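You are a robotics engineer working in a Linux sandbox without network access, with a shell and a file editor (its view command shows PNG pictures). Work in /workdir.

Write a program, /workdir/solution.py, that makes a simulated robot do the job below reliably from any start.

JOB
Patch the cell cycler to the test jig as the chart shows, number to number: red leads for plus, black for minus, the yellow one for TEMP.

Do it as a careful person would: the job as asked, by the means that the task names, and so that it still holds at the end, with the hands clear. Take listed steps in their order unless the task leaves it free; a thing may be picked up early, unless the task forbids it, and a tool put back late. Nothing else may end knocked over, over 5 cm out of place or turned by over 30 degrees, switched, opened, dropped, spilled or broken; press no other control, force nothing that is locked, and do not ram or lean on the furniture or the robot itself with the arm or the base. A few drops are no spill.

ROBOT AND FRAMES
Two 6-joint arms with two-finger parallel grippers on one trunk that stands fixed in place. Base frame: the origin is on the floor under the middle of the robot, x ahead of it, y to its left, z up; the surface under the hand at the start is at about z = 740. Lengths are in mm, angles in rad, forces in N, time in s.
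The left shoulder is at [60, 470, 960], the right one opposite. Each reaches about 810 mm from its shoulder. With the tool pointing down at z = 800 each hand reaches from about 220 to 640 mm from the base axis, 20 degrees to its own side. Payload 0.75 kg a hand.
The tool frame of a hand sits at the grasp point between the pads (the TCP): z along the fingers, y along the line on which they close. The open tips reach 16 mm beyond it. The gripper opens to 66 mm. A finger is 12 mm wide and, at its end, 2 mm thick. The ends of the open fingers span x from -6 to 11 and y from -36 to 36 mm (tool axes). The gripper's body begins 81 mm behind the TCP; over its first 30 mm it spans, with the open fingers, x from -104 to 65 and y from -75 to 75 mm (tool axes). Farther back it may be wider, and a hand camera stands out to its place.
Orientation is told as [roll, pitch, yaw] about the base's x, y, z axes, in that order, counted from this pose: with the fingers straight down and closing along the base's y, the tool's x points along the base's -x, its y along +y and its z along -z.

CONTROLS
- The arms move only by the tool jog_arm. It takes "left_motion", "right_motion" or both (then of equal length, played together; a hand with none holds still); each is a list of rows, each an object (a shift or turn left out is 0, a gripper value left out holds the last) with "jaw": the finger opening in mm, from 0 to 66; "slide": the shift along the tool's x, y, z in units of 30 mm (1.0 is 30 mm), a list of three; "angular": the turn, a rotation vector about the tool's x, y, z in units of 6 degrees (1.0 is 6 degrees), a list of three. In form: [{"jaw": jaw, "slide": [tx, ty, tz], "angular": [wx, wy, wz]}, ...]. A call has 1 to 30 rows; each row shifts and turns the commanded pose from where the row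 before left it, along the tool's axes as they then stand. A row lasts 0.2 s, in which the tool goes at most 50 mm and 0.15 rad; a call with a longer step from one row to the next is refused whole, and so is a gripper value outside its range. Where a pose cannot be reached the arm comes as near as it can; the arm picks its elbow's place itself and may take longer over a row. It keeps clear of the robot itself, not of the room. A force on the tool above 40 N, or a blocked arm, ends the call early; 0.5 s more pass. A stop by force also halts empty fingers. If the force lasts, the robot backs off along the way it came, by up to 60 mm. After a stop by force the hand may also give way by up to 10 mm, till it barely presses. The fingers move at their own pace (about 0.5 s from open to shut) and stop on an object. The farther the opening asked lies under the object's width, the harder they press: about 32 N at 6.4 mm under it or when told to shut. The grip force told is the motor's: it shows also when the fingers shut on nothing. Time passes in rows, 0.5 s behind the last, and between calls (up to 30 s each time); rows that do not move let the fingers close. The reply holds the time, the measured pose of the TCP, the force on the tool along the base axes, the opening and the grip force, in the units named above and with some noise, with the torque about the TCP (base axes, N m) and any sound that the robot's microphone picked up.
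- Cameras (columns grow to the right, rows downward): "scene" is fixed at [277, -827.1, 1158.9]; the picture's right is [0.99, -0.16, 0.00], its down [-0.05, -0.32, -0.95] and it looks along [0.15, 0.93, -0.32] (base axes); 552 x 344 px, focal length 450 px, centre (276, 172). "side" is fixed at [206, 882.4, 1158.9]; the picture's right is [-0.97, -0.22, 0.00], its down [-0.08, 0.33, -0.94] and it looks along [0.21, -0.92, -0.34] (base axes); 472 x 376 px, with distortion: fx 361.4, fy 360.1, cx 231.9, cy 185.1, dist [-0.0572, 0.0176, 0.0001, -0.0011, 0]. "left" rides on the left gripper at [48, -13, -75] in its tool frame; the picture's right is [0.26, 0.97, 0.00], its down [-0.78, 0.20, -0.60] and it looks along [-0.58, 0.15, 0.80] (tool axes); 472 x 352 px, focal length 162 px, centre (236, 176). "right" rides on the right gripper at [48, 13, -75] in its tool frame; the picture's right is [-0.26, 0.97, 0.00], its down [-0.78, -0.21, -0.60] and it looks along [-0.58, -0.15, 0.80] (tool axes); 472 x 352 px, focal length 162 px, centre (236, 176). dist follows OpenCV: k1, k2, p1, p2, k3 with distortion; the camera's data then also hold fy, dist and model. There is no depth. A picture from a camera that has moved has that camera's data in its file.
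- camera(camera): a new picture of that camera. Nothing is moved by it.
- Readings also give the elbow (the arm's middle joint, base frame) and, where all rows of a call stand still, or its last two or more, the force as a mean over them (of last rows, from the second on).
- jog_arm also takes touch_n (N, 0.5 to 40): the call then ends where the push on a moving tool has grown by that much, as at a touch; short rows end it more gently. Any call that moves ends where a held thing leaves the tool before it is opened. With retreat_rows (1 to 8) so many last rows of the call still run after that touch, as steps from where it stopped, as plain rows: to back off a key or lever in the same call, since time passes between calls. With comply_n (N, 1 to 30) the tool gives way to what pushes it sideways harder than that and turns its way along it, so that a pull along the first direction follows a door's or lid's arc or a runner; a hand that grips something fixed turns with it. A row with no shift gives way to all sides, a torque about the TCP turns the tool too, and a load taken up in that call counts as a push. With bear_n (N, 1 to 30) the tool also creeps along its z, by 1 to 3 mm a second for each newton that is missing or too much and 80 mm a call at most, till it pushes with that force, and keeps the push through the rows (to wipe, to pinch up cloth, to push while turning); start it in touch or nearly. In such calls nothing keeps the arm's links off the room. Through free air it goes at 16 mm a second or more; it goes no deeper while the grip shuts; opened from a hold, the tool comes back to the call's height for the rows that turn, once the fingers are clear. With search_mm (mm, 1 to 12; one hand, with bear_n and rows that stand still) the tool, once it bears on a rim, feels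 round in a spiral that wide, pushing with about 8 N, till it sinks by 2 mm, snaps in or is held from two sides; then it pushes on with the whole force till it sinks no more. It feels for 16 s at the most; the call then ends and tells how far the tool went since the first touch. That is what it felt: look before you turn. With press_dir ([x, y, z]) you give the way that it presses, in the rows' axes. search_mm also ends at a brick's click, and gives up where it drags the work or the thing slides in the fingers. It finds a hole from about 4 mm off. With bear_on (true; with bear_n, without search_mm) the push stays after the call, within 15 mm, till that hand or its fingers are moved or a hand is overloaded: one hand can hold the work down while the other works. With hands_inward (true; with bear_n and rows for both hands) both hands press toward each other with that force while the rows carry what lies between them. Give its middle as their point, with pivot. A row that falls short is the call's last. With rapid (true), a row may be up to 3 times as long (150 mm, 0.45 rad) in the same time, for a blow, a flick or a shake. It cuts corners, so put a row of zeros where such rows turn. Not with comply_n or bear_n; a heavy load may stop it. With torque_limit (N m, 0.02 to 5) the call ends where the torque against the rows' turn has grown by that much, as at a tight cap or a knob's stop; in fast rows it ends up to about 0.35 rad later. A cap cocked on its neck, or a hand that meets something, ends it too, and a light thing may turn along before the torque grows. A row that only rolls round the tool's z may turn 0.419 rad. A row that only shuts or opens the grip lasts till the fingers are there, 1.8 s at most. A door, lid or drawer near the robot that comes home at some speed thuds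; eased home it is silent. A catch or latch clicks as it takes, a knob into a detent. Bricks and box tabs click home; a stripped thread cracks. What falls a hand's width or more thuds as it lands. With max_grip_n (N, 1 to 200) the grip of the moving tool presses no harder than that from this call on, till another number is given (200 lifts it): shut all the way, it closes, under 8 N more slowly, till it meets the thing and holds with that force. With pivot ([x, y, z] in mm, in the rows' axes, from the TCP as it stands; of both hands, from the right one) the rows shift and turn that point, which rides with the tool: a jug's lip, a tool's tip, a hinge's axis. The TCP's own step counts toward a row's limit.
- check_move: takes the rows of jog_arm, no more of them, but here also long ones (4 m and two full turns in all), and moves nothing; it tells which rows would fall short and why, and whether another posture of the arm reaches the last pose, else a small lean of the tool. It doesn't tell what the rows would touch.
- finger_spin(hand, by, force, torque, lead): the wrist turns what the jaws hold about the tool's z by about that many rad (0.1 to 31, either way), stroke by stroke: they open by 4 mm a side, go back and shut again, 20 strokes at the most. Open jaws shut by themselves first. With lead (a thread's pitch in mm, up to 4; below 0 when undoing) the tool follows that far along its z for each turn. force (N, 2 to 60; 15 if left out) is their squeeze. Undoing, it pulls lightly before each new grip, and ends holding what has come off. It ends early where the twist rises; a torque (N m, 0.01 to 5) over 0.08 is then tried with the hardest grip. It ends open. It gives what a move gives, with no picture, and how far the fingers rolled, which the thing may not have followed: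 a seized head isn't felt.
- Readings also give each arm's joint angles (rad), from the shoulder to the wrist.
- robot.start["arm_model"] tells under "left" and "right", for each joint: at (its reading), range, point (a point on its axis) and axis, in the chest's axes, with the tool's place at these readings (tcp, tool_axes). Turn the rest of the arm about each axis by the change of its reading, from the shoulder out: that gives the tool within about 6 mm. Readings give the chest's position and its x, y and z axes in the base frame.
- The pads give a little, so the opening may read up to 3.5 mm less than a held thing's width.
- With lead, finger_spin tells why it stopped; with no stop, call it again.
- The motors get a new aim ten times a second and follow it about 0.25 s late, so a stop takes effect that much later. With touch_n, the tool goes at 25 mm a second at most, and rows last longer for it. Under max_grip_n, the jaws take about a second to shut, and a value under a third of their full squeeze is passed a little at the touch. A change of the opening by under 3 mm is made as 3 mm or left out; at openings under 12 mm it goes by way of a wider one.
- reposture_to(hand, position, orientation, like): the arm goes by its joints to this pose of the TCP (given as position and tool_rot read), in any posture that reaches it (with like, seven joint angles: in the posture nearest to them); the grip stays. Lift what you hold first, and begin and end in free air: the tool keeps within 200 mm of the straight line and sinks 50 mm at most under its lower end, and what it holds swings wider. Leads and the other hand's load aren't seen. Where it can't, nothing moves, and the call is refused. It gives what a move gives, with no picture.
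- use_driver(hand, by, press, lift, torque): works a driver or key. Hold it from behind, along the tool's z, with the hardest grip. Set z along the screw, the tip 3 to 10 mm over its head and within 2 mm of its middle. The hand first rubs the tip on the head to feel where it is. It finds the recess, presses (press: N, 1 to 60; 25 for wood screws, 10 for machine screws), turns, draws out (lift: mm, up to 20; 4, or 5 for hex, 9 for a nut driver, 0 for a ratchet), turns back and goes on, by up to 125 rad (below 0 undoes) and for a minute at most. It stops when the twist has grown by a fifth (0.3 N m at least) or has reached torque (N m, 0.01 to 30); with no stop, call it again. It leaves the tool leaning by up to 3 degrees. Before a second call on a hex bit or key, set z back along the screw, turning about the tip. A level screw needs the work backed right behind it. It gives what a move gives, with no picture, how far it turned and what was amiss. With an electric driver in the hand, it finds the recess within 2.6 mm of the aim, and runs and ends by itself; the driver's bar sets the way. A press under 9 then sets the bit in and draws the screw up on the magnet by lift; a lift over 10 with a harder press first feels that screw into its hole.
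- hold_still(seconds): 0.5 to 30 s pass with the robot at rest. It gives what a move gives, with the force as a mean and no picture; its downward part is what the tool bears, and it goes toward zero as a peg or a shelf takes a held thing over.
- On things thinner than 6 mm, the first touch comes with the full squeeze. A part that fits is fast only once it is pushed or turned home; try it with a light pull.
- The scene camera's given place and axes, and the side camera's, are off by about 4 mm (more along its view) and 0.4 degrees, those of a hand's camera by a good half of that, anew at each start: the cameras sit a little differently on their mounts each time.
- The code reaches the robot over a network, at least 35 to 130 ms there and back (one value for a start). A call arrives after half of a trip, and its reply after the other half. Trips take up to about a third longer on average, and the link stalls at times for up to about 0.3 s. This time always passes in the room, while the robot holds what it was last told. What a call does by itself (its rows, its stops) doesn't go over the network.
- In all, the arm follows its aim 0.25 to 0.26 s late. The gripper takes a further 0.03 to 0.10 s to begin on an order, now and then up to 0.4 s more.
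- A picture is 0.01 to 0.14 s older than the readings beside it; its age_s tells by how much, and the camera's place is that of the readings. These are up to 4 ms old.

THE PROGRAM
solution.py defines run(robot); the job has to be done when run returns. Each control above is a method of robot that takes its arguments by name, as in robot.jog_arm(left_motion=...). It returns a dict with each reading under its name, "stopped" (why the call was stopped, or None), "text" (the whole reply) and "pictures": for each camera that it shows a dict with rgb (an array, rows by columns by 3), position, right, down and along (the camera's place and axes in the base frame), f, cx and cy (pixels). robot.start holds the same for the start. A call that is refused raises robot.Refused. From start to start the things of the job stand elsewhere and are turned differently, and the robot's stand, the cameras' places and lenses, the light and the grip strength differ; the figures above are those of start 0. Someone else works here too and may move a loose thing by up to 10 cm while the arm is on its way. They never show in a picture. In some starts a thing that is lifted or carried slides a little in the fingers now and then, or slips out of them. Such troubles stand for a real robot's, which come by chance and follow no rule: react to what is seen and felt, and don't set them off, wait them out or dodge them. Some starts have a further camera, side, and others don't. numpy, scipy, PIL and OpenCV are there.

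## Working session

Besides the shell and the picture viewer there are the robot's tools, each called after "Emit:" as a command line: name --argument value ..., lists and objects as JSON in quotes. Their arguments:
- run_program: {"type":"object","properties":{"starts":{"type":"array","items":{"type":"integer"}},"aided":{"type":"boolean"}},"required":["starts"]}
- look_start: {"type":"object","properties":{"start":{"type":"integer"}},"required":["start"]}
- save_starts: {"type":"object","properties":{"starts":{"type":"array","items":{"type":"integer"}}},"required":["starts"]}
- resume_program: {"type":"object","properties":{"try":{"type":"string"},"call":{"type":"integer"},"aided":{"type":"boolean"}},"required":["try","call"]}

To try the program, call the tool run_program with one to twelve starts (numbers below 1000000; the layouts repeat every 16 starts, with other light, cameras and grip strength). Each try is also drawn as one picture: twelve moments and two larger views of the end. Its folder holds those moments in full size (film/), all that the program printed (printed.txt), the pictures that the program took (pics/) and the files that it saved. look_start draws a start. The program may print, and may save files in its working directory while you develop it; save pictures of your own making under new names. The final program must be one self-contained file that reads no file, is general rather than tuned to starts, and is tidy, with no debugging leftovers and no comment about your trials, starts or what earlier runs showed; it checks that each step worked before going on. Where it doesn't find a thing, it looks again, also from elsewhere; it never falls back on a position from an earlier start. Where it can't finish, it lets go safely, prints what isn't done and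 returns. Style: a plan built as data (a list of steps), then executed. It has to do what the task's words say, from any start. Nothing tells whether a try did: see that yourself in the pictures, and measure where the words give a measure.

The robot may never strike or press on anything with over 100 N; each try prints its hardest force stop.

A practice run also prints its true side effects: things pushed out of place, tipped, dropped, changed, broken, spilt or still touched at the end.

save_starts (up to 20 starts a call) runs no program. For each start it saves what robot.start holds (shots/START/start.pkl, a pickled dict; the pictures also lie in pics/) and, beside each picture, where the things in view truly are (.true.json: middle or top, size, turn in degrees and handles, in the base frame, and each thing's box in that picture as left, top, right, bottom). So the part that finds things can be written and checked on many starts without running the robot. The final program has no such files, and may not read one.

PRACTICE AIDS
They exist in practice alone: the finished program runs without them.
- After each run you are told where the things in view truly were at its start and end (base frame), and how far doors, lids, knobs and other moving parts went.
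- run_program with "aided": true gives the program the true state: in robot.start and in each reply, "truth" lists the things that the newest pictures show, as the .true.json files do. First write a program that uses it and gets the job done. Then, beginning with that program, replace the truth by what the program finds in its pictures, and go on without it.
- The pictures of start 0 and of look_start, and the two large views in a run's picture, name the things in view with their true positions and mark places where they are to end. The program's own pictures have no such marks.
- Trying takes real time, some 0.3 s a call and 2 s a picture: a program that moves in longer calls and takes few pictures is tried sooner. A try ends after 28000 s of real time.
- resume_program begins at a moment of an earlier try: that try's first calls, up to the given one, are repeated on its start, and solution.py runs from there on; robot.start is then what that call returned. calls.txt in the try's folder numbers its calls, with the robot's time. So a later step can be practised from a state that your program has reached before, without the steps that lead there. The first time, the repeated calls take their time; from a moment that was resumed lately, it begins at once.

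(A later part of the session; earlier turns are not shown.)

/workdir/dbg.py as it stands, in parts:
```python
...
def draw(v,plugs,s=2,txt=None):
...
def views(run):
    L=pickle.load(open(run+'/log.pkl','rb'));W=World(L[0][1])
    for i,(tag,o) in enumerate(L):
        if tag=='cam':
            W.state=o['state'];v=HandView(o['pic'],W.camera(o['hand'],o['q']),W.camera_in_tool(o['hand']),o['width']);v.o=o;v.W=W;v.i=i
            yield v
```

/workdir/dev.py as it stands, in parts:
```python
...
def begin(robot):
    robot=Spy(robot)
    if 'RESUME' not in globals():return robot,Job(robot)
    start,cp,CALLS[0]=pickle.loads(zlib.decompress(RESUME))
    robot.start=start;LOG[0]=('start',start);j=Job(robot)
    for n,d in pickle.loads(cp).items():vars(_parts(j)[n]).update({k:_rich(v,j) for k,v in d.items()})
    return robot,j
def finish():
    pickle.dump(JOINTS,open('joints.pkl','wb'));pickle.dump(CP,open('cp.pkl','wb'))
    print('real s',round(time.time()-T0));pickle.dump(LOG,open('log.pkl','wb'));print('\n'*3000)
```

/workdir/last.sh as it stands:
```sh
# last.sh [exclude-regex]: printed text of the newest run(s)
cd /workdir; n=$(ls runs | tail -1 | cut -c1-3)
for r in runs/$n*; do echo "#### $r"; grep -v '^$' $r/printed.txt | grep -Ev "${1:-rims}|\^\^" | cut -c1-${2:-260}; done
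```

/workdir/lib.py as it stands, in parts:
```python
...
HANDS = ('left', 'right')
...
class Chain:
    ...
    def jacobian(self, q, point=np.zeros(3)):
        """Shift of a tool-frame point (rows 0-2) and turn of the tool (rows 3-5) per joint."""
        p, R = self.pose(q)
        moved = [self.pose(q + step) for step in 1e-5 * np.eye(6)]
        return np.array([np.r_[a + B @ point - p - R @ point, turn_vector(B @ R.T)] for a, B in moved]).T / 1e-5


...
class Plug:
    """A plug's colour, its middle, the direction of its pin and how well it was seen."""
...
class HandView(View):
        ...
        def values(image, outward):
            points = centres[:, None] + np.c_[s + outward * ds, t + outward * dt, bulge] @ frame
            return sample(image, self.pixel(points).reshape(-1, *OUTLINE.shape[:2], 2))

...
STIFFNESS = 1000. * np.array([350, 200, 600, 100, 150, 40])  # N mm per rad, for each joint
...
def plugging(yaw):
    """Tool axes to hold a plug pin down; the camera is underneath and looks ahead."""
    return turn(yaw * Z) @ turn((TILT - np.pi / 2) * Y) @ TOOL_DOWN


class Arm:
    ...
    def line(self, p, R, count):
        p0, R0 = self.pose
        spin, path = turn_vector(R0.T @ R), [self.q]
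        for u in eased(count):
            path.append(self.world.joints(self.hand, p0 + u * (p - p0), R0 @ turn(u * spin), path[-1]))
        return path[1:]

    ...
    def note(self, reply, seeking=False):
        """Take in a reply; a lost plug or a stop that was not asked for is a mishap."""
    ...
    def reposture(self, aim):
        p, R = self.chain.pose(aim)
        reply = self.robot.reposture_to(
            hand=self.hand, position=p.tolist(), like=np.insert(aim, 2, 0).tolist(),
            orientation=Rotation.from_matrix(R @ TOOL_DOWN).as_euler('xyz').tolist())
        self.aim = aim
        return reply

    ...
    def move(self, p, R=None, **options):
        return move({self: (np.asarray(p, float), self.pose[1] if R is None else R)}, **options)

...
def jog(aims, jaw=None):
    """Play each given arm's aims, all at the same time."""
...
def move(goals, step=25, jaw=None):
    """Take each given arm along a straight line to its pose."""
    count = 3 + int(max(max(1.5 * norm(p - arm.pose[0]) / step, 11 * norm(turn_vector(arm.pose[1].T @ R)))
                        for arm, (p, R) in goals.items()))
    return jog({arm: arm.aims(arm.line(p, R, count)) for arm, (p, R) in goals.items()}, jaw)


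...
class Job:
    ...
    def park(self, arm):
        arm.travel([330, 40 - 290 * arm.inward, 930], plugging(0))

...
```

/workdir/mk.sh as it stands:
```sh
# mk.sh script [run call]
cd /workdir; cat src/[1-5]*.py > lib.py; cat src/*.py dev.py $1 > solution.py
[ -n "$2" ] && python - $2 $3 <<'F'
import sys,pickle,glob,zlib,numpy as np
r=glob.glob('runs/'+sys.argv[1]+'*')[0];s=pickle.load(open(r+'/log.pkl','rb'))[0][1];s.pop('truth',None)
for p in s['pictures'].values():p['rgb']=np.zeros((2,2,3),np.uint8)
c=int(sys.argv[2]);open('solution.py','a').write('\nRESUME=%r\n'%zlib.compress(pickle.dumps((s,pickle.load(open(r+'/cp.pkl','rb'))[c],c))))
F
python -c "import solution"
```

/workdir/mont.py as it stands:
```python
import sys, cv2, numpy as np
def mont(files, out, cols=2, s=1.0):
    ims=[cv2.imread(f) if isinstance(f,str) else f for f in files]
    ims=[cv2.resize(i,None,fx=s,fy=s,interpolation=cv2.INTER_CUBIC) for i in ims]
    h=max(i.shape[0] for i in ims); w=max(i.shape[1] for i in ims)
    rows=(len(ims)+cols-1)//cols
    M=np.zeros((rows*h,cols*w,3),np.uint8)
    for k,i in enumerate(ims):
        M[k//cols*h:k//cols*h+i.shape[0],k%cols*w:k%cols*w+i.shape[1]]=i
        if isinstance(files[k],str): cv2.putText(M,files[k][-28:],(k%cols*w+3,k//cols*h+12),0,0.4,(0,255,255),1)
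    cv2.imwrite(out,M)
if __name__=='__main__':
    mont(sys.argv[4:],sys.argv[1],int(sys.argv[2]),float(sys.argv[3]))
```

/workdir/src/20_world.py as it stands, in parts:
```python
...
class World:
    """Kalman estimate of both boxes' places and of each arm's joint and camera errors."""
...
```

```bash
cd /workdir && for s in 3 4 5 6; do echo "## $s"; grep -E 'hover|seek|push|grip right' runs/021_start$s/printed.txt | cut -c1-130 | head -14; done; python show.py 021_start7 4 1.0 126! 129! 133! 137! 67! 71! 74! 122!; grep -n -i snap runs/021_start0/calls.txt | head; sed -n 60,80p runs/021_start0/calls.txt | cut -c1-200
```

```text
## 3
  grip right (array([9.9, 0. , 7.8, 0. , 0.4]), 1.43) 10.1
  T59  hover left [0.9 0.9 4.2] 1.0 4.15625
  T63  seek left [ 2.5  0.  -9.9] False
  T66  push left 0 [  2.    0.2 -15.1] [ 2.6 -0.7 11.8] True
  T70  hover right [0.3 2.3 6. ] 1.0 4.71875
  T73  hover right [-0.1  0.6  5.8] 1.0 4.78125
  T77  seek right [ -1.8  -0.5 -10. ] False
  T81  push right 0 [ -0.2  -0.2 -11.8] [-3.3 -1.4 21.6] False
  T85  push right 0 [ -0.1  -0.4 -17.6] [ 0.8  0.1 22.7] False
## 4
  grip right (array([12.1,  0. , 10.6,  0. ,  0.3]), 1.36) 10.3
  T57  hover left [-0.7 -0.5  3.3] 0.96875 4.59375
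  T61  seek left [  0.4  -0.3 -13.9] True
  T65  hover right [-0.5 -0.7  3.8] 0.96875 4.03125
  T69  seek right [-0.2 -2.9 -7.3] False
  T73  push right 0 [ 2.3 -1.2 -8.7] [ 0.5 -1.2 20. ] False
  T77  push right 0 [ 2.  -1.4 -9.4] [ 1.1 -1.1 23.8] False
  T81  push right 2.5 [  4.8  -0.1 -11.2] [-1.4 -2.1 22.5] False
  T85  push right -2.5 [  2.6  -1.  -11.5] [ 5.1  3.5 19.4] False
  T89  push right 1 [  2.4  -1.3 -18. ] [ 1.7  1.3 23. ] False
## 5
  grip right (array([10.3,  0. ,  8.1,  0. ,  0.2]), 1.39) 10.3
  T59  hover left [-0.1  0.2  2.3] 1.0 4.3125
  T63  seek left [ 1.6  0.2 -9.8] False
  T66  push left 0 [  1.4   0.2 -15.2] [-2.3 -0.1 15.1] True
  T70  hover right [ 0.3 -0.   3. ] 0.96875 4.3125
  T74  seek right [ 4.7  4.5 -2.2] False
  T78  seek right [ -3.7   0.9 -10.4] False
  T82  push right 0 [ -1.1  -3.9 -18.4] [-3.  -3.3 20. ] False
## 6
  grip right (array([10.8,  0. ,  6.6,  0. ,  0. ]), 1.42) 9.9
  T58  hover left [ 2.7 -1.1  6.3] 1.0 4.21875
  T61  hover left [0.1 1.6 5. ] 1.0 4.28125
  T65  seek left [ 1.7 -0.  -8.2] False
  T69  push left 0 [ 1.5 -0.  -9.5] [-2.  -1.  19.2] False
  T73  push left 0 [  0.7   0.2 -12.4] [ 5.6 -1.6 14.9] False
  T77  push left 2.5 [  1.3  -0.1 -14.2] [-5.1  1.6 24.6] False
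  T81  push left -2.5 [  1.4   0.1 -14.3] [ 2.4 -0.7 21. ] False
  T85  push left 1 [  1.5   0.  -15. ] [-1.6  1.5 26.8] False
  T89  push left -1.5 [  1.4   0.1 -15.2] [ 0.   0.7 26. ] False
  T93  push left 4.5 [  2.5  -0.  -15.9] [-8.3  3.2 25.7] False
  T97  push left -4.5 [  1.2   0.1 -16.2] [-0.3  0.7 22.5] False
60 125.1 s jog_arm
61 125.2 s camera
62 137.5 s jog_arm
63 138.3 s reposture_to
64 139.1 s reposture_to
65 139.2 s camera
66 140.4 s jog_arm
67 141.4 s jog_arm
68 142.4 s jog_arm
69 142.5 s camera
70 143.7 s jog_arm
71 144.7 s jog_arm
72 145.9 s jog_arm
73 146.0 s camera
74 147.2 s jog_arm
75 148.2 s jog_arm
76 149.2 s jog_arm
77 149.2 s camera
78 150.5 s jog_arm
79 151.5 s jog_arm
80 152.4 s jog_arm
```

View /workdir/v/m.png

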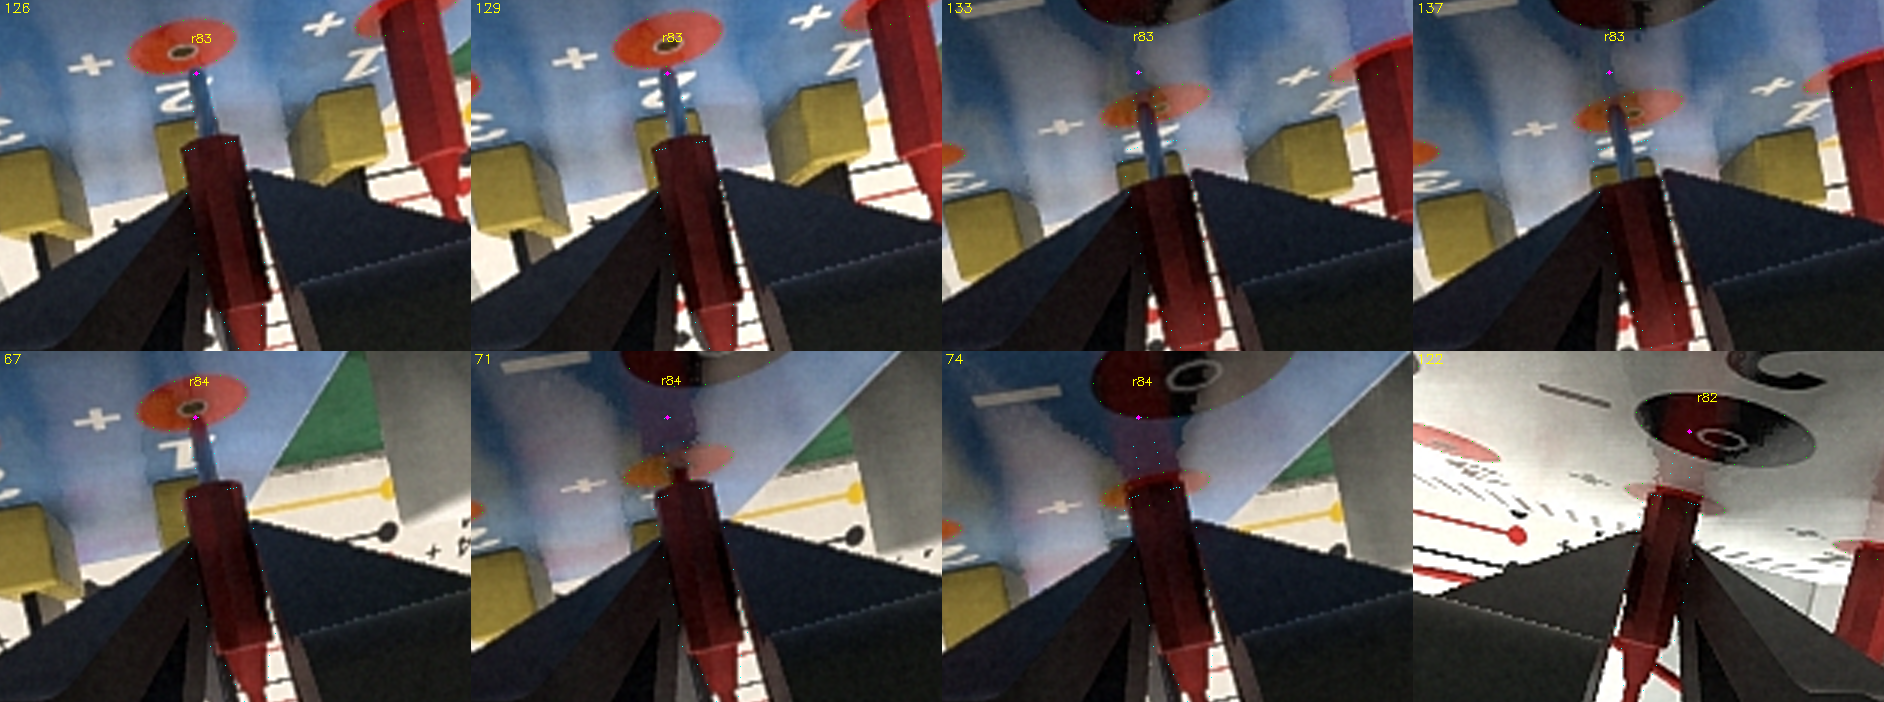

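```bash
cd /workdir && python show.py 021_start3 4 .8 73! 77! 81! 85!; cp v/m.png v/a.png;python show.py 021_start4 4 .8 65! 69! 85! 89!; cp v/m.png v/b.png;python show.py 021_start5 4 .8 70! 74! 78! 82!; cp v/m.png v/c.png; python mont.py v/m.png 1 1 v/a.png v/b.png v/c.png; cat seeks.py; python - <<'E'
import pickle,glob,numpy as np
for r in sorted(glob.glob('runs/021*')):
    L=pickle.load(open(r+'/log.pkl','rb'));t=0
    for i,(n,o) in enumerate(L):
        if n in('jog_arm','reposture_to'):
            if o['stopped'] and 'blocked' not in o['stopped']:print(r[-6:],i,round(o['time_s']-t,1),o['stopped'][:200],o['left_force'],o['right_force'],o['left_grasp_force'],o['right_grasp_force'])
            t=o['time_s']
E
```

```text
from dbg import *
np.set_printoptions(formatter={'float':lambda x:'%5.1f'%x})
for r in sorted(glob.glob('runs/'+sys.argv[1]+'*')):
    Jn=pickle.load(open(r+'/joints.pkl','rb'));W=World(pickle.load(open(r+'/log.pkl','rb'))[0][1]);print(r)
    for h in HANDS:
        R=[x for x in Jn if x[0]==h]
        for a,b,c in zip(R,R[1:],R[2:]):
            if b[6][-2:]==['seek','note']:
                (p0,R0),(p1,R1),(p2,R2)=[W.chain[h].pose(x[2]) for x in(a,b,c)]
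                if abs(b[2]-a[2]).max()>.02:print(h[0],b[1],'dp',p1-p0,'rot',57*turn_vector(R1@R0.T),'dq',1e3*(b[2]-a[2]),'F',b[4],'relax',p2-p1)
start0 62 12.4 stopped in row 3 (left hand): it sank and bears again, or is held from two sides; the commanded pose is now the measured one [-2.2, 0.4, 2.6] [1.7, 2.0, 0.2] 31.8 31.5
start1 62 5.7 stopped in row 3 (left hand): it sank and bears again, or is held from two sides; the commanded pose is now the measured one [-2.1, -0.2, 2.6] [-1.9, -3.7, 0.2] 33.0 32.7
start1 84 4.4 stopped in row 3 (right hand): it sank and bears again, or is held from two sides; the commanded pose is now the measured one [-4.1, 1.2, 3.5] [1.7, 0.8, 1.3] 33.0 32.6
start1 144 6.2 stopped in row 3 (left hand): it sank and bears again, or is held from two sides; the commanded pose is now the measured one [-4.6, 1.1, 3.5] [0.2, 0.8, -1.0] 33.1 32.9
start3 60 4.1 stopped in row 3 (left hand): it sank and bears again, or is held from two sides; the commanded pose is now the measured one [-3.5, 0.7, 3.1] [1.7, 0.3, -0.2] 27.1 27.2
start3 74 15.3 stopped in row 3 (right hand): it sank and bears again, or is held from two sides; the commanded pose is now the measured one [-1.5, -1.0, 1.7] [0.5, 3.3, 2.6] 26.9 26.9
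start4 58 10.5 stopped in row 3 (left hand): it sank and bears again, or is held from two sides; the commanded pose is now the measured one [-0.6, 0.2, 3.2] [-0.9, -0.9, -0.6] 32.7 32.6
start5 60 3.6 stopped in row 3 (left hand): it sank and bears again, or is held from two sides; the commanded pose is now the measured one [-2.3, 0.1, 3.4] [-1.6, -1.4, -0.6] 30.0 30.0
start5 75 17.6 stopped in row 3 (right hand): it sank and bears again, or is held from two sides; the commanded pose is now the measured one [0.6, 0.1, 1.4] [-2.7, -2.0, 2.3] 30.0 30.0
start6 62 5.0 stopped in row 3 (left hand): it sank and bears again, or is held from two sides; the commanded pose is now the measured one [-2.0, 0.0, 2.5] [-0.5, -1.7, -0.2] 22.4 22.7
start7 58 10.0 stopped in row 3 (left hand): it sank and bears again, or is held from two sides; the commanded pose is now the measured one [-4.9, 2.7, 2.2] [0.0, 1.3, -0.2] 32.7 32.5
start7 68 6.8 stopped in row 3 (right hand): it sank and bears again, or is held from two sides; the commanded pose is now the measured one [-3.9, 1.4, 2.3] [-0.4, 0.6, 0.4] 33.1 32.9
start7 119 10.8 stopped in row 3 (left hand): it sank and bears again, or is held from two sides; the commanded pose is now the measured one [-5.1, 1.5, 3.9] [1.6, 1.3, -0.2] 33.0 33.6
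```

View /workdir/v/m.png

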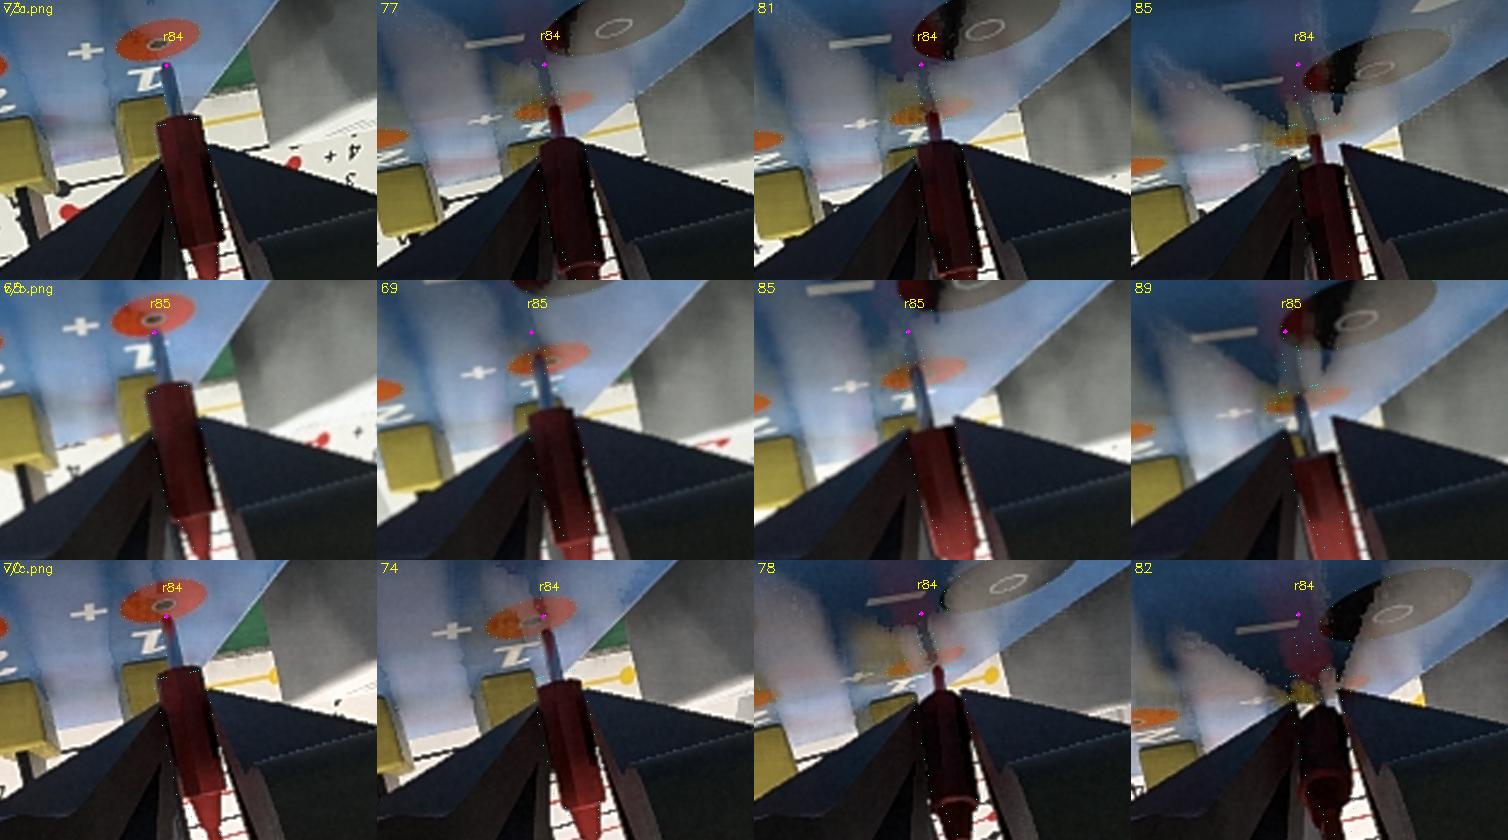

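```bash
cd /workdir && for r in 004 005 006 007 014 015 016 018; do echo "## $r"; sed -n '/^def run(robot)/,/finish()/p' runs/$r*/solution.py | cut -c1-170 | head -16; done
```

```text
## 004
def run(robot):
  try:
    W=World(robot.start);a=Arm(robot,W,'left');t=deg(33);calib(a)
    c=np.array([412,335,746.]);yaw=deg(-5);R=pickR(yaw,t);g=c-15.5*heading(yaw)+11.5*Z
    a.move(g+50*Z,R,jaw=28);a.look();a.move(g+10*Z,R);a.move(g,R);a.look();other(robot)
    a.jaw(0);a.look();other(robot)
    a.move(g+40*Z,R);a.look();other(robot)
    a.move([440,290,860],R);a.look();other(robot)
    R=insR(.1,t);a.move([450,280,880],R,joint=True);a.look();other(robot)
    S=W.socket('cycler','1+');ax=np.array([np.cos(t),0,np.sin(t)]);tip=pickR(yaw,t).T@(c+26*heading(yaw)-g)
    a.move(S+25*Z-R@tip,R);a.look();T=other(robot)
    p,Rr=a.pose;cc=Rr.T@(np.array([x for x in T if 'plug' in x['name']][0]['centre'])-p);print('tip',tip,cc+26*ax,'S',S);tip=cc+26*ax
    a.move(S+5*Z-R@tip,R);a.look();a.move(S+2*Z-R@tip,R);a.look();other(robot)
    for i in range(12):
        p,Rc=a.chain.pose(a.cmd);a.send([a.chain.joints(p-4*Z,Rc)]);a.show('push');a.look();other(robot)
    print(robot.check_move(left_motion=[{'slide':[0,0,0]}]))
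## 005
def run(robot):
  try:
    W=World(robot.start);a=Arm(robot,W,'left');t=deg(33);a.rep([510,200,900],insR(0,t));a.look();calib(a)
    h=pick(a,'red',np.array([421,338,746.]),deg(-5),t);other(robot);p,R=a.pose
    a.move(p+40*Z,R);a.move([430,290,830],R);h=refit(a,h)
    R=insR(.1,t);a.move([440,280,870],R,joint=True);h=refit(a,h);other(robot)
    S=W.socket('cycler','1+');a.move(S+12*Z-R@h.at(26),R);h=refit(a,h);tip=h.at(26)
    for off in (-4.5,-3.5,-2.7,-2,-1.3,-.6,0,.7,1.5):
        S=W.socket('cycler','1+');print('OFF',off)
        a.move(S+6*Z+off*X-R@tip,R);a.move(S+3*Z+off*X-R@tip,R);a.look();a.move(S-4*Z+off*X-R@tip,R);a.look();other(robot);p,Rr=a.pose;print('  tip-S',p+Rr@tip-S)
        a.send([a.cmd+fpush(a,-6*Z)]);a.show('push');p,Rr=a.pose;d=p+Rr@tip-S;print('  tip-S',d)
        if d[2]<-3:break
    for i in range(9):
        a.send([a.cmd+fpush(a,-3*Z)]);a.show('push');a.look();other(robot);p,Rr=a.pose;d=p+Rr@tip-S;print('  tip-S',d)
    a.send([a.q-a.lag.mean(0)]);a.show('relax');a.look()
    a.jaw(28);a.look();other(robot)
## 006
def run(robot):
  try:
    W=World(robot.start);a=Arm(robot,W,'left');t=deg(33);a.rep([510,200,900],insR(0,t));a.look();calib(a)
    h=pick(a,'red',np.array([421,338,746.]),deg(-5),t);other(robot);p,R=a.pose
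    a.move(p+40*Z,R);a.move([430,290,830],R);h=held(a,'red',t)
    R=insR(.1,t);a.move([440,280,870],R,joint=True);h=held(a,'red',t);other(robot)
    S=W.socket('cycler','1+');a.move(S+12*Z-R@h.at(26),R);h=held(a,'red',t);tip=h.at(26)
    for off in (-6,-4.5,-3.5,-2.7,-2,-1.3,-.6,0,.7,1.5):
        S=W.socket('cycler','1+');print('OFF',off)
        a.move(S+6*Z+off*X-R@tip,R);a.move(S+3*Z+off*X-R@tip,R);a.look();a.move(S-4*Z+off*X-R@tip,R);a.look();other(robot);p,Rr=a.pose;print('  tip-S',p+Rr@tip-S)
        a.send([a.cmd+fpush(a,-6*Z)]);a.show('push');p,Rr=a.pose;d=p+Rr@tip-S;print('  tip-S',d)
        if d[2]<-3:break
    for i in range(9):
        a.send([a.cmd+fpush(a,-3*Z)]);a.show('push');a.look();other(robot);p,Rr=a.pose;d=p+Rr@tip-S;print('  tip-S',d)
    a.send([a.q-a.lag.mean(0)]);a.show('relax');a.look()
    a.jaw(28);a.look();other(robot)
## 007
def run(robot):
  try:
    W=World(robot.start);a=Arm(robot,W,'left');b=Arm(robot,W,'right');t=deg(33)
    b.rep([400,-200,900],insR(0,t));b.look();calib(b);b.move([330,-150,860],insR(.5,t),joint=True)
    a.rep([510,200,900],insR(0,t));a.look();calib(a)
    h=pick(a,'red',np.array([421,338,746.]),deg(-5),t);other(robot);p,R=a.pose
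    a.move(p+40*Z,R);a.move([400,290,950],R);other(robot);a.move([390,270,1200],R,step=20)
    for i in range(8):
        other(robot);robot.hold_still(seconds=.5)
    a.look()
    a.move([390,120,1200],pickR(-.5,t),step=15)
    for i in range(6):
        other(robot);robot.hold_still(seconds=.5)
    a.look();b.look();b.move([330,60,830],insR(.6,t));b.look();other(robot,('scene','side'))
    b.move([300,-50,830],insR(.6,t))
    a.move([390,150,1160],insR(-.5,t),joint=True)
## 014
def run(robot):
  robot,j=begin(robot);name='1+'
  try:
    for a,off in zip(j.arms.values(),([3,0,0],[-3,0,0])):
        j.check_grip(a)
        path=[j.world.joints(a.hand,*j.over(a,name,off+h*Z),a.q) for h in (7,7,5,3.5,2.5)]
        jog({a:a.aims(path)});aim=a.aim
        jog({a:[aim+a.bearing(f) for f in (2,4)]});tr(j,a,name,'before')
        r=robot.jog_arm(**{a.hand+'_motion':[{}]*5},bear_n=20,search_mm=5,press_dir=HELD_AXIS.tolist());a.read(r)
        tr(j,a,name,'after')
  except Exception:
    print(traceback.format_exc())
  finish()
## 015
def run(robot):
  robot,j=begin(robot);name='1+'
  try:
    for off in ([4,0,0],[-4,0,0],[0,3,0],[2,-3,0]):
      for a in j.arms.values():
        j.check_grip(a);bias=np.zeros(3);print('OFF',off)
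        for k in range(3):
            path=[j.world.joints(a.hand,*j.over(a,name,off-bias+h*Z),a.q) for h in (10,10,8,6,4.5,3.5)]
            jog({a:a.aims(path)});miss=a.tip-j.world.socket(j.box[a],name)-off-3.5*Z;bias+=.8*miss
            if norm(miss[:2])<1.2:break
        tr(j,a,name,'before');t=LOG[-2][1]['time_s']
        r=robot.jog_arm(**{a.hand+'_motion':[{}]*5},bear_n=22,search_mm=6,press_dir=HELD_AXIS.tolist());a.read(r);print('   took',r['time_s']-t)
        try:a.note(r)
        except Mishap:pass
        tr(j,a,name,'after')
        for f in (-8,-14,-20,-24):
## 016
def run(robot):
  robot,j=begin(robot);rng=np.random.default_rng(1)
  try:
    j.survey();arms=list(j.arms.values())
    for a in arms:a.plug=Plug('red',HELD_CENTRE,HELD_AXIS)
    for n,name in enumerate(list(SOCKETS)*2):
        if name=='TEMP':continue
        d=rng.choice([60,-50])
        move({a:j.over(a,name,[d,0,52]) for a in arms})
        move({a:j.over(a,name,[0,0,54]) for a in arms})
        G={a:j.world.socket(j.box[a],name)+45*Z for a in arms};out={a:[a.tip-G[a]] for a in arms}
        move({a:j.over(a,name,[0,0,45]) for a in arms},step=8)
        for a in arms:out[a].append(a.tip-G[a])
        for k in range(3):
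            jog({a:trim(a,G[a],[1e-6,1e-6,1e-6,.1,.1,.1] if n%2 else [.004,1e-6,1e-6,.03,.03,.03]) for a in arms})
            for a in arms:out[a].append(a.tip-G[a])
## 018
def run(robot):
  robot,j=begin(robot);name='2+'
  try:
    for n,err in enumerate([[0,0,0],[0,.8,0],[0,-.8,0],[0,0,0],[0,1.6,0],[0,-1.6,0],[0,0,0]]):
      for a in j.arms.values():
        ok=stroke(j,a,name,err)
        if ok and n in(3,6):
            for f in (15,18,21,24,27):
                r=a.press(f);print('    push',f,a.tip-j.world.socket(j.box[a],name),a.force,tilt(a))
                if 'snap' in r['text']:break
        for f in (0,-5,-8,-11,-14,-17,-20,-23,-26):
            a.press(f);z=a.tip-j.world.socket(j.box[a],name)
            if z[2]>1:break
        print('   pull',f,z)
  except Exception:
    print(traceback.format_exc())
```

```bash
cd /workdir && cat > e1.py <<'E'
def run(robot):
  robot,j=begin(robot);D=[]
  try:
    arms=list(j.arms.values())
    for a in arms:
        a.note(a.reposture(a.q));a.move([330,-300*a.inward,1000]);j.park(a)
    move({arms[0]:(np.array([540,270,900.]),plugging(0)),arms[1]:(np.array([590,0,880.]),plugging(.3))})
    def rec(tag):
        D.append((tag,[(a.q,a.aim,a.force,a.torque) for a in arms]))
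    def step(tag,f):
        jog({a:[f(a)]*5 for a in arms});rec(tag)
    for k in range(5):step('still',lambda a:a.aim)
    for s,n in((1,25),(-1,35)):
        for k in range(n):step('waist',lambda a:a.aim+s*.0004*np.eye(6)[0])
    for s,n in((1,25),(-1,35)):
        for k in range(n):step('pitch',lambda a:a.aim+s*.001*np.eye(6)[4])
    for s,n in((1,20),(-1,30)):
        for k in range(n):
            for a in arms:a.note(a.reposture(a.aim+s*.0004*np.eye(6)[0]))
            step('rep',lambda a:a.aim)
  except Exception:
    print(traceback.format_exc())
  pickle.dump(D,open('d.pkl','wb'));finish()
E
sh mk.sh e1.py
cat > t7.py <<'E'
from dbg import *
import matplotlib;matplotlib.use('Agg');import matplotlib.pyplot as plt
r=sorted(glob.glob('runs/*'))[-1];D=pickle.load(open(r+'/d.pkl','rb'));W=World(pickle.load(open(r+'/log.pkl','rb'))[0][1])
f,A=plt.subplots(6,2,figsize=(16,12))
for h,hand in enumerate(HANDS):
    q,aim,F,T=[np.array([d[1][h][k] for d in D]) for k in range(4)]
    inf=q-np.array([W.chain[hand].jacobian(a).T@np.r_[b,1000*c] for a,b,c in zip(q,F,T)])/STIFFNESS
    for k in range(6):
        for v in(aim,q,inf):A[k,h].plot(1e3*(v[:,k]-v[0,k]),'.-')
        A[k,h].grid()
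plt.tight_layout();plt.savefig('v/m.png',dpi=90)
E
python -c "import matplotlib"
```

```text
Traceback (most recent call last):
  File "<string>", line 1, in <module>
    import matplotlib
ModuleNotFoundError: No module named 'matplotlib'
```

Emit:
run_program --starts '[3]' --aided true

```text
start 3: the program ran to its end; ended at 376 s after 282 calls; force stops 0; side effects: none; picture: runs/022_start3/film.png
truly, at the start (base frame, mm): red lead middle [284.0, 322.0, 742.0]; red plug middle [398.0, 332.0, 746.0], turned 87.0 degrees; red plug middle [397.0, 299.0, 746.0], turned 87.0 degrees; black lead middle [282.0, 248.0, 742.0]; black plug middle [395.0, 269.0, 746.0], turned 92.0 degrees; black plug middle [396.0, 236.0, 746.0], turned 92.0 degrees; red lead middle [314.0, 188.0, 742.0]; red plug middle [428.0, 206.0, 746.0], turned 91.0 degrees; red plug middle [428.0, 174.0, 746.0], turned 91.0 degrees; black lead middle [308.0, 89.0, 744.0]; black plug middle [416.0, 135.0, 746.0], turned 106.0 degrees; black plug middle [418.0, 103.0, 746.0], turned 100.0 degrees; yellow lead middle [270.0, 39.0, 743.0]; yellow plug middle [379.0, 63.0, 746.0], turned 97.0 degrees; yellow plug middle [387.0, 31.0, 746.0], turned 90.0 degrees; red lead middle [268.0, -27.0, 742.0]
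truly, at the end (base frame, mm): red lead middle [284.0, 322.0, 742.0]; red plug middle [398.0, 332.0, 746.0], turned 87.0 degrees; red plug middle [397.0, 299.0, 746.0], turned 87.0 degrees; black lead middle [282.0, 248.0, 742.0]; black plug middle [395.0, 269.0, 746.0], turned 92.0 degrees; black plug middle [396.0, 236.0, 746.0], turned 92.0 degrees; red lead middle [314.0, 188.0, 742.0]; red plug middle [428.0, 206.0, 746.0], turned 91.0 degrees; red plug middle [428.0, 174.0, 746.0], turned 91.0 degrees; black lead middle [308.0, 89.0, 744.0]; black plug middle [416.0, 135.0, 746.0], turned 106.0 degrees; black plug middle [418.0, 103.0, 746.0], turned 100.0 degrees; yellow lead middle [270.0, 39.0, 743.0]; yellow plug middle [379.0, 63.0, 746.0], turned 97.0 degrees; yellow plug middle [387.0, 31.0, 746.0], turned 90.0 degrees; red lead middle [268.0, -27.0, 742.0]
```

```bash
cd /workdir && sh last.sh | head; python t7.py
```

```text
#### runs/022_start3
real s 400Traceback (most recent call last):
  File "/workdir/t7.py", line 2, in <module>
    import matplotlib;matplotlib.use('Agg');import matplotlib.pyplot as plt
    ^^^^^^^^^^^^^^^^^
ModuleNotFoundError: No module named 'matplotlib'
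```

```bash
cd /workdir && cat > plot.py <<'E'
import numpy as np,cv2
COL=[(200,0,0),(0,0,220),(0,150,0),(150,0,150),(0,150,200)]
def panel(series,w=760,h=170,title='',x=None):
    im=np.full((h,w,3),255,np.uint8);lo=min(map(np.min,series));hi=max(map(np.max,series))+1e-9
    st=10**np.floor(np.log10((hi-lo)/2.5));st*=[1,2,5][int((hi-lo)/st>8)+int((hi-lo)/st>16)]
    Yp=lambda v:int(h-8-(v-lo)/(hi-lo)*(h-16))
    for v in np.arange(np.ceil(lo/st),hi/st)*st:cv2.line(im,(30,Yp(v)),(w,Yp(v)),(220,220,220));cv2.putText(im,'%g'%round(v,6),(0,Yp(v)+4),0,.35,(0,0,0))
    for s,c in zip(series,COL):
        u=np.arange(len(s))/len(s) if x is None else (x-x.min())/np.ptp(x)*.98
        P=np.array([(int(30+a*(w-32)),Yp(v)) for a,v in zip(u,s)])
        if x is None:cv2.polylines(im,[P],0,c,1,cv2.LINE_AA)
        for p in P:cv2.circle(im,tuple(p.tolist()),1 if x is None else 2,c,-1)
    cv2.putText(im,title,(40,12),0,.4,(0,0,0));return im
def sheet(rows,f='v/m.png'):cv2.imwrite(f,np.vstack([np.hstack(r) for r in rows]))
E
cat > t7.py <<'E'
from dbg import *
from plot import *
r=sorted(glob.glob('runs/*'))[-1];D=pickle.load(open(r+'/d.pkl','rb'));W=World(pickle.load(open(r+'/log.pkl','rb'))[0][1])
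P=[]
for h,hand in enumerate(HANDS):
    q,aim,F,T=[np.array([d[1][h][k] for d in D]) for k in range(4)];print(q[0])
    inf=q-np.array([W.chain[hand].jacobian(a).T@np.r_[b,1000*c] for a,b,c in zip(q,F,T)])/STIFFNESS
    P.append([panel([1e3*(v[:,k]-v[0,k]) for v in(aim,q,inf)],title=hand+str(k)) for k in range(6)])
sheet(zip(*P))
E
python t7.py
```

```text
[ 0.57  0.35  2.   -1.81  0.48  2.18]
[ 0.85  0.94  0.97 -1.01  0.55  1.26]
```

View /workdir/v/m.png

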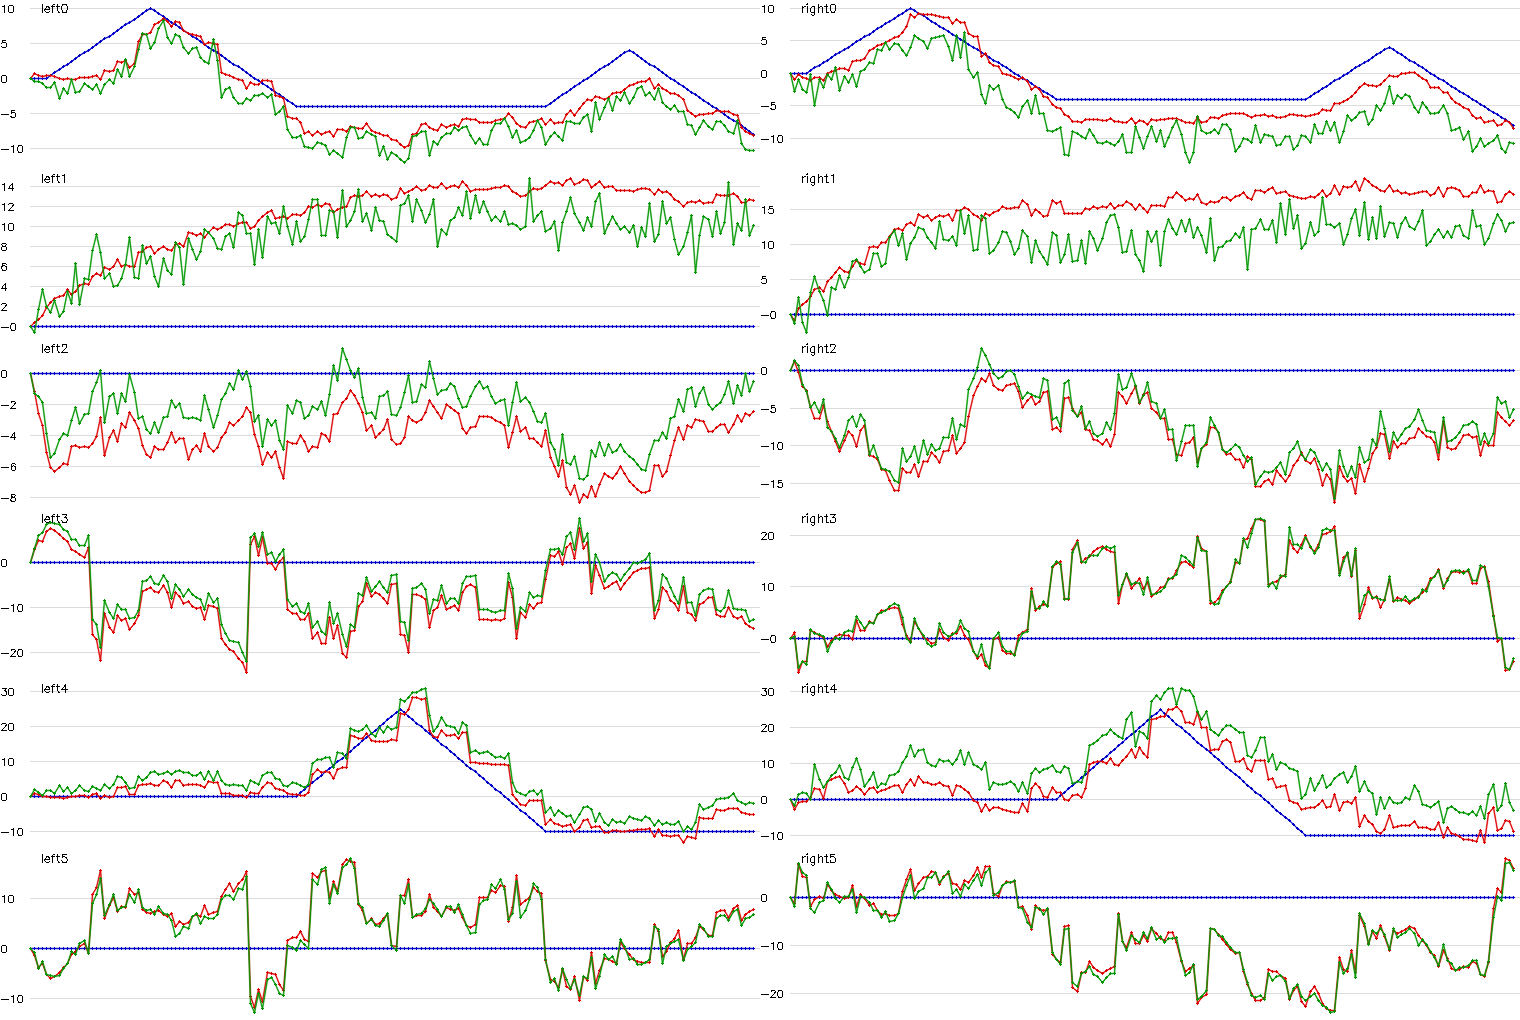

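```bash
cd /workdir && cat > t8.py <<'E'
from dbg import *
ims=[]
for run in sorted(glob.glob('runs/021*')+glob.glob('runs/017*')):
    prev=None;n=0
    for v in views(run):
        if v.o['where']=='take_other_end' and prev=='run' and n<1:
            n+=1;v.W=None;print(run,v.i,[t for t in [(t['centre'],t.get('tilt'),t.get('yaw')) for t in v.o['truth'] if 'plug' in t['name']] if t[0][2]>760 and t[0][0]<450])
            ims.append(draw(v,[Plug(**p) for p in v.o['found']],1,run[5:8]+run[-1]+' %d'%v.i)[::-1,::-1])
        prev=v.o['where']
mont(ims,'v/m.png',4,1)
E
python t8.py; grep hang runs/021_start[17]/printed.txt | cut -c28-120 | head -20
```

```text
runs/017_start0 286 []
runs/017_start1 211 [([366.0, 35.0, 839.0], 20, -21.0), ([356.0, 64.0, 1155.0], 11, -114.0)]
runs/017_start2 199 [([350.0, 7.0, 1157.0], 2, -15.0), ([359.0, 39.0, 860.0], 43, 164.0)]
runs/021_start0 112 []
runs/021_start1 205 [([362.0, 34.0, 839.0], 23, -30.0), ([355.0, 65.0, 1152.0], 8, -113.0)]
runs/021_start4 107 []
runs/021_start5 100 []
runs/021_start6 114 []
:  hang 39 [383.8  31.6 828.1] [23.8 -8.4 -6.9] [-0.4  1.1] 1.25
:  hang 41 [373.4  29.4 832.7] [-10.4  -2.2   4.6] [-0.1  0.4] 1.37
:  hang 43 [372.9  29.2 832.8] [-0.5 -0.2  0.1] [-0.1  0.3] 1.39
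:  hang 45 [372.   28.7 832.8] [-0.9 -0.4  0. ] [-0.   0.2] 1.38
:  hang 127 [371.9  44.6 836.6] [11.9  4.6  1.6] [-1.6  4.8] 1.3
:  hang 129 [369.4  43.7 838.1] [-2.4 -0.9  1.5] [-1.3  4.3] 1.39
:  hang 131 [367.4  43.1 838. ] [-2.  -0.6 -0.2] [-1.2  4.7] 1.4
:  hang 133 [368.   43.3 838.1] [0.6 0.2 0.1] [-1.2  4.6] 1.38
:  hang 205 [418.   53.4 818.8] [ 58.   13.4 -16.2] [-2.6  7.7] 0.71
:  hang 207 [407.6  59.9 819. ] [-10.4   6.6   0.2] [-1.2  3.9] 0.18
:MISHAP 2+ 207 208 the hanging plug is not in sight
:  hang 218 [455.7  -4.5 824.2] [ 95.7 -44.5 -10.8] [ 1.6 -4.7] 0.51
:MISHAP 2+ 218 219 the hanging plug is not in sight
:    raise Mishap('the hanging plug is not in sight')
:<run_path>.Mishap: the hanging plug is not in sight
:  hang 41 [373.   46.  830.1] [13.   6.  -4.9] [-0.4  1.2] 1.32
:  hang 43 [365.3  42.4 834.9] [-7.6 -3.6  4.9] [-0.6  1.8] 1.38
:  hang 45 [365.8  42.8 833.8] [ 0.4  0.5 -1.1] [-0.6  2.2] 1.41
:  hang 47 [364.7  42.3 834.1] [-1.1 -0.5  0.3] [-0.6  2.1] 1.4
:  hang 102 [381.8  47.6 826.9] [21.8  7.6 -8.1] [-0.9  2.8] 1.33
```

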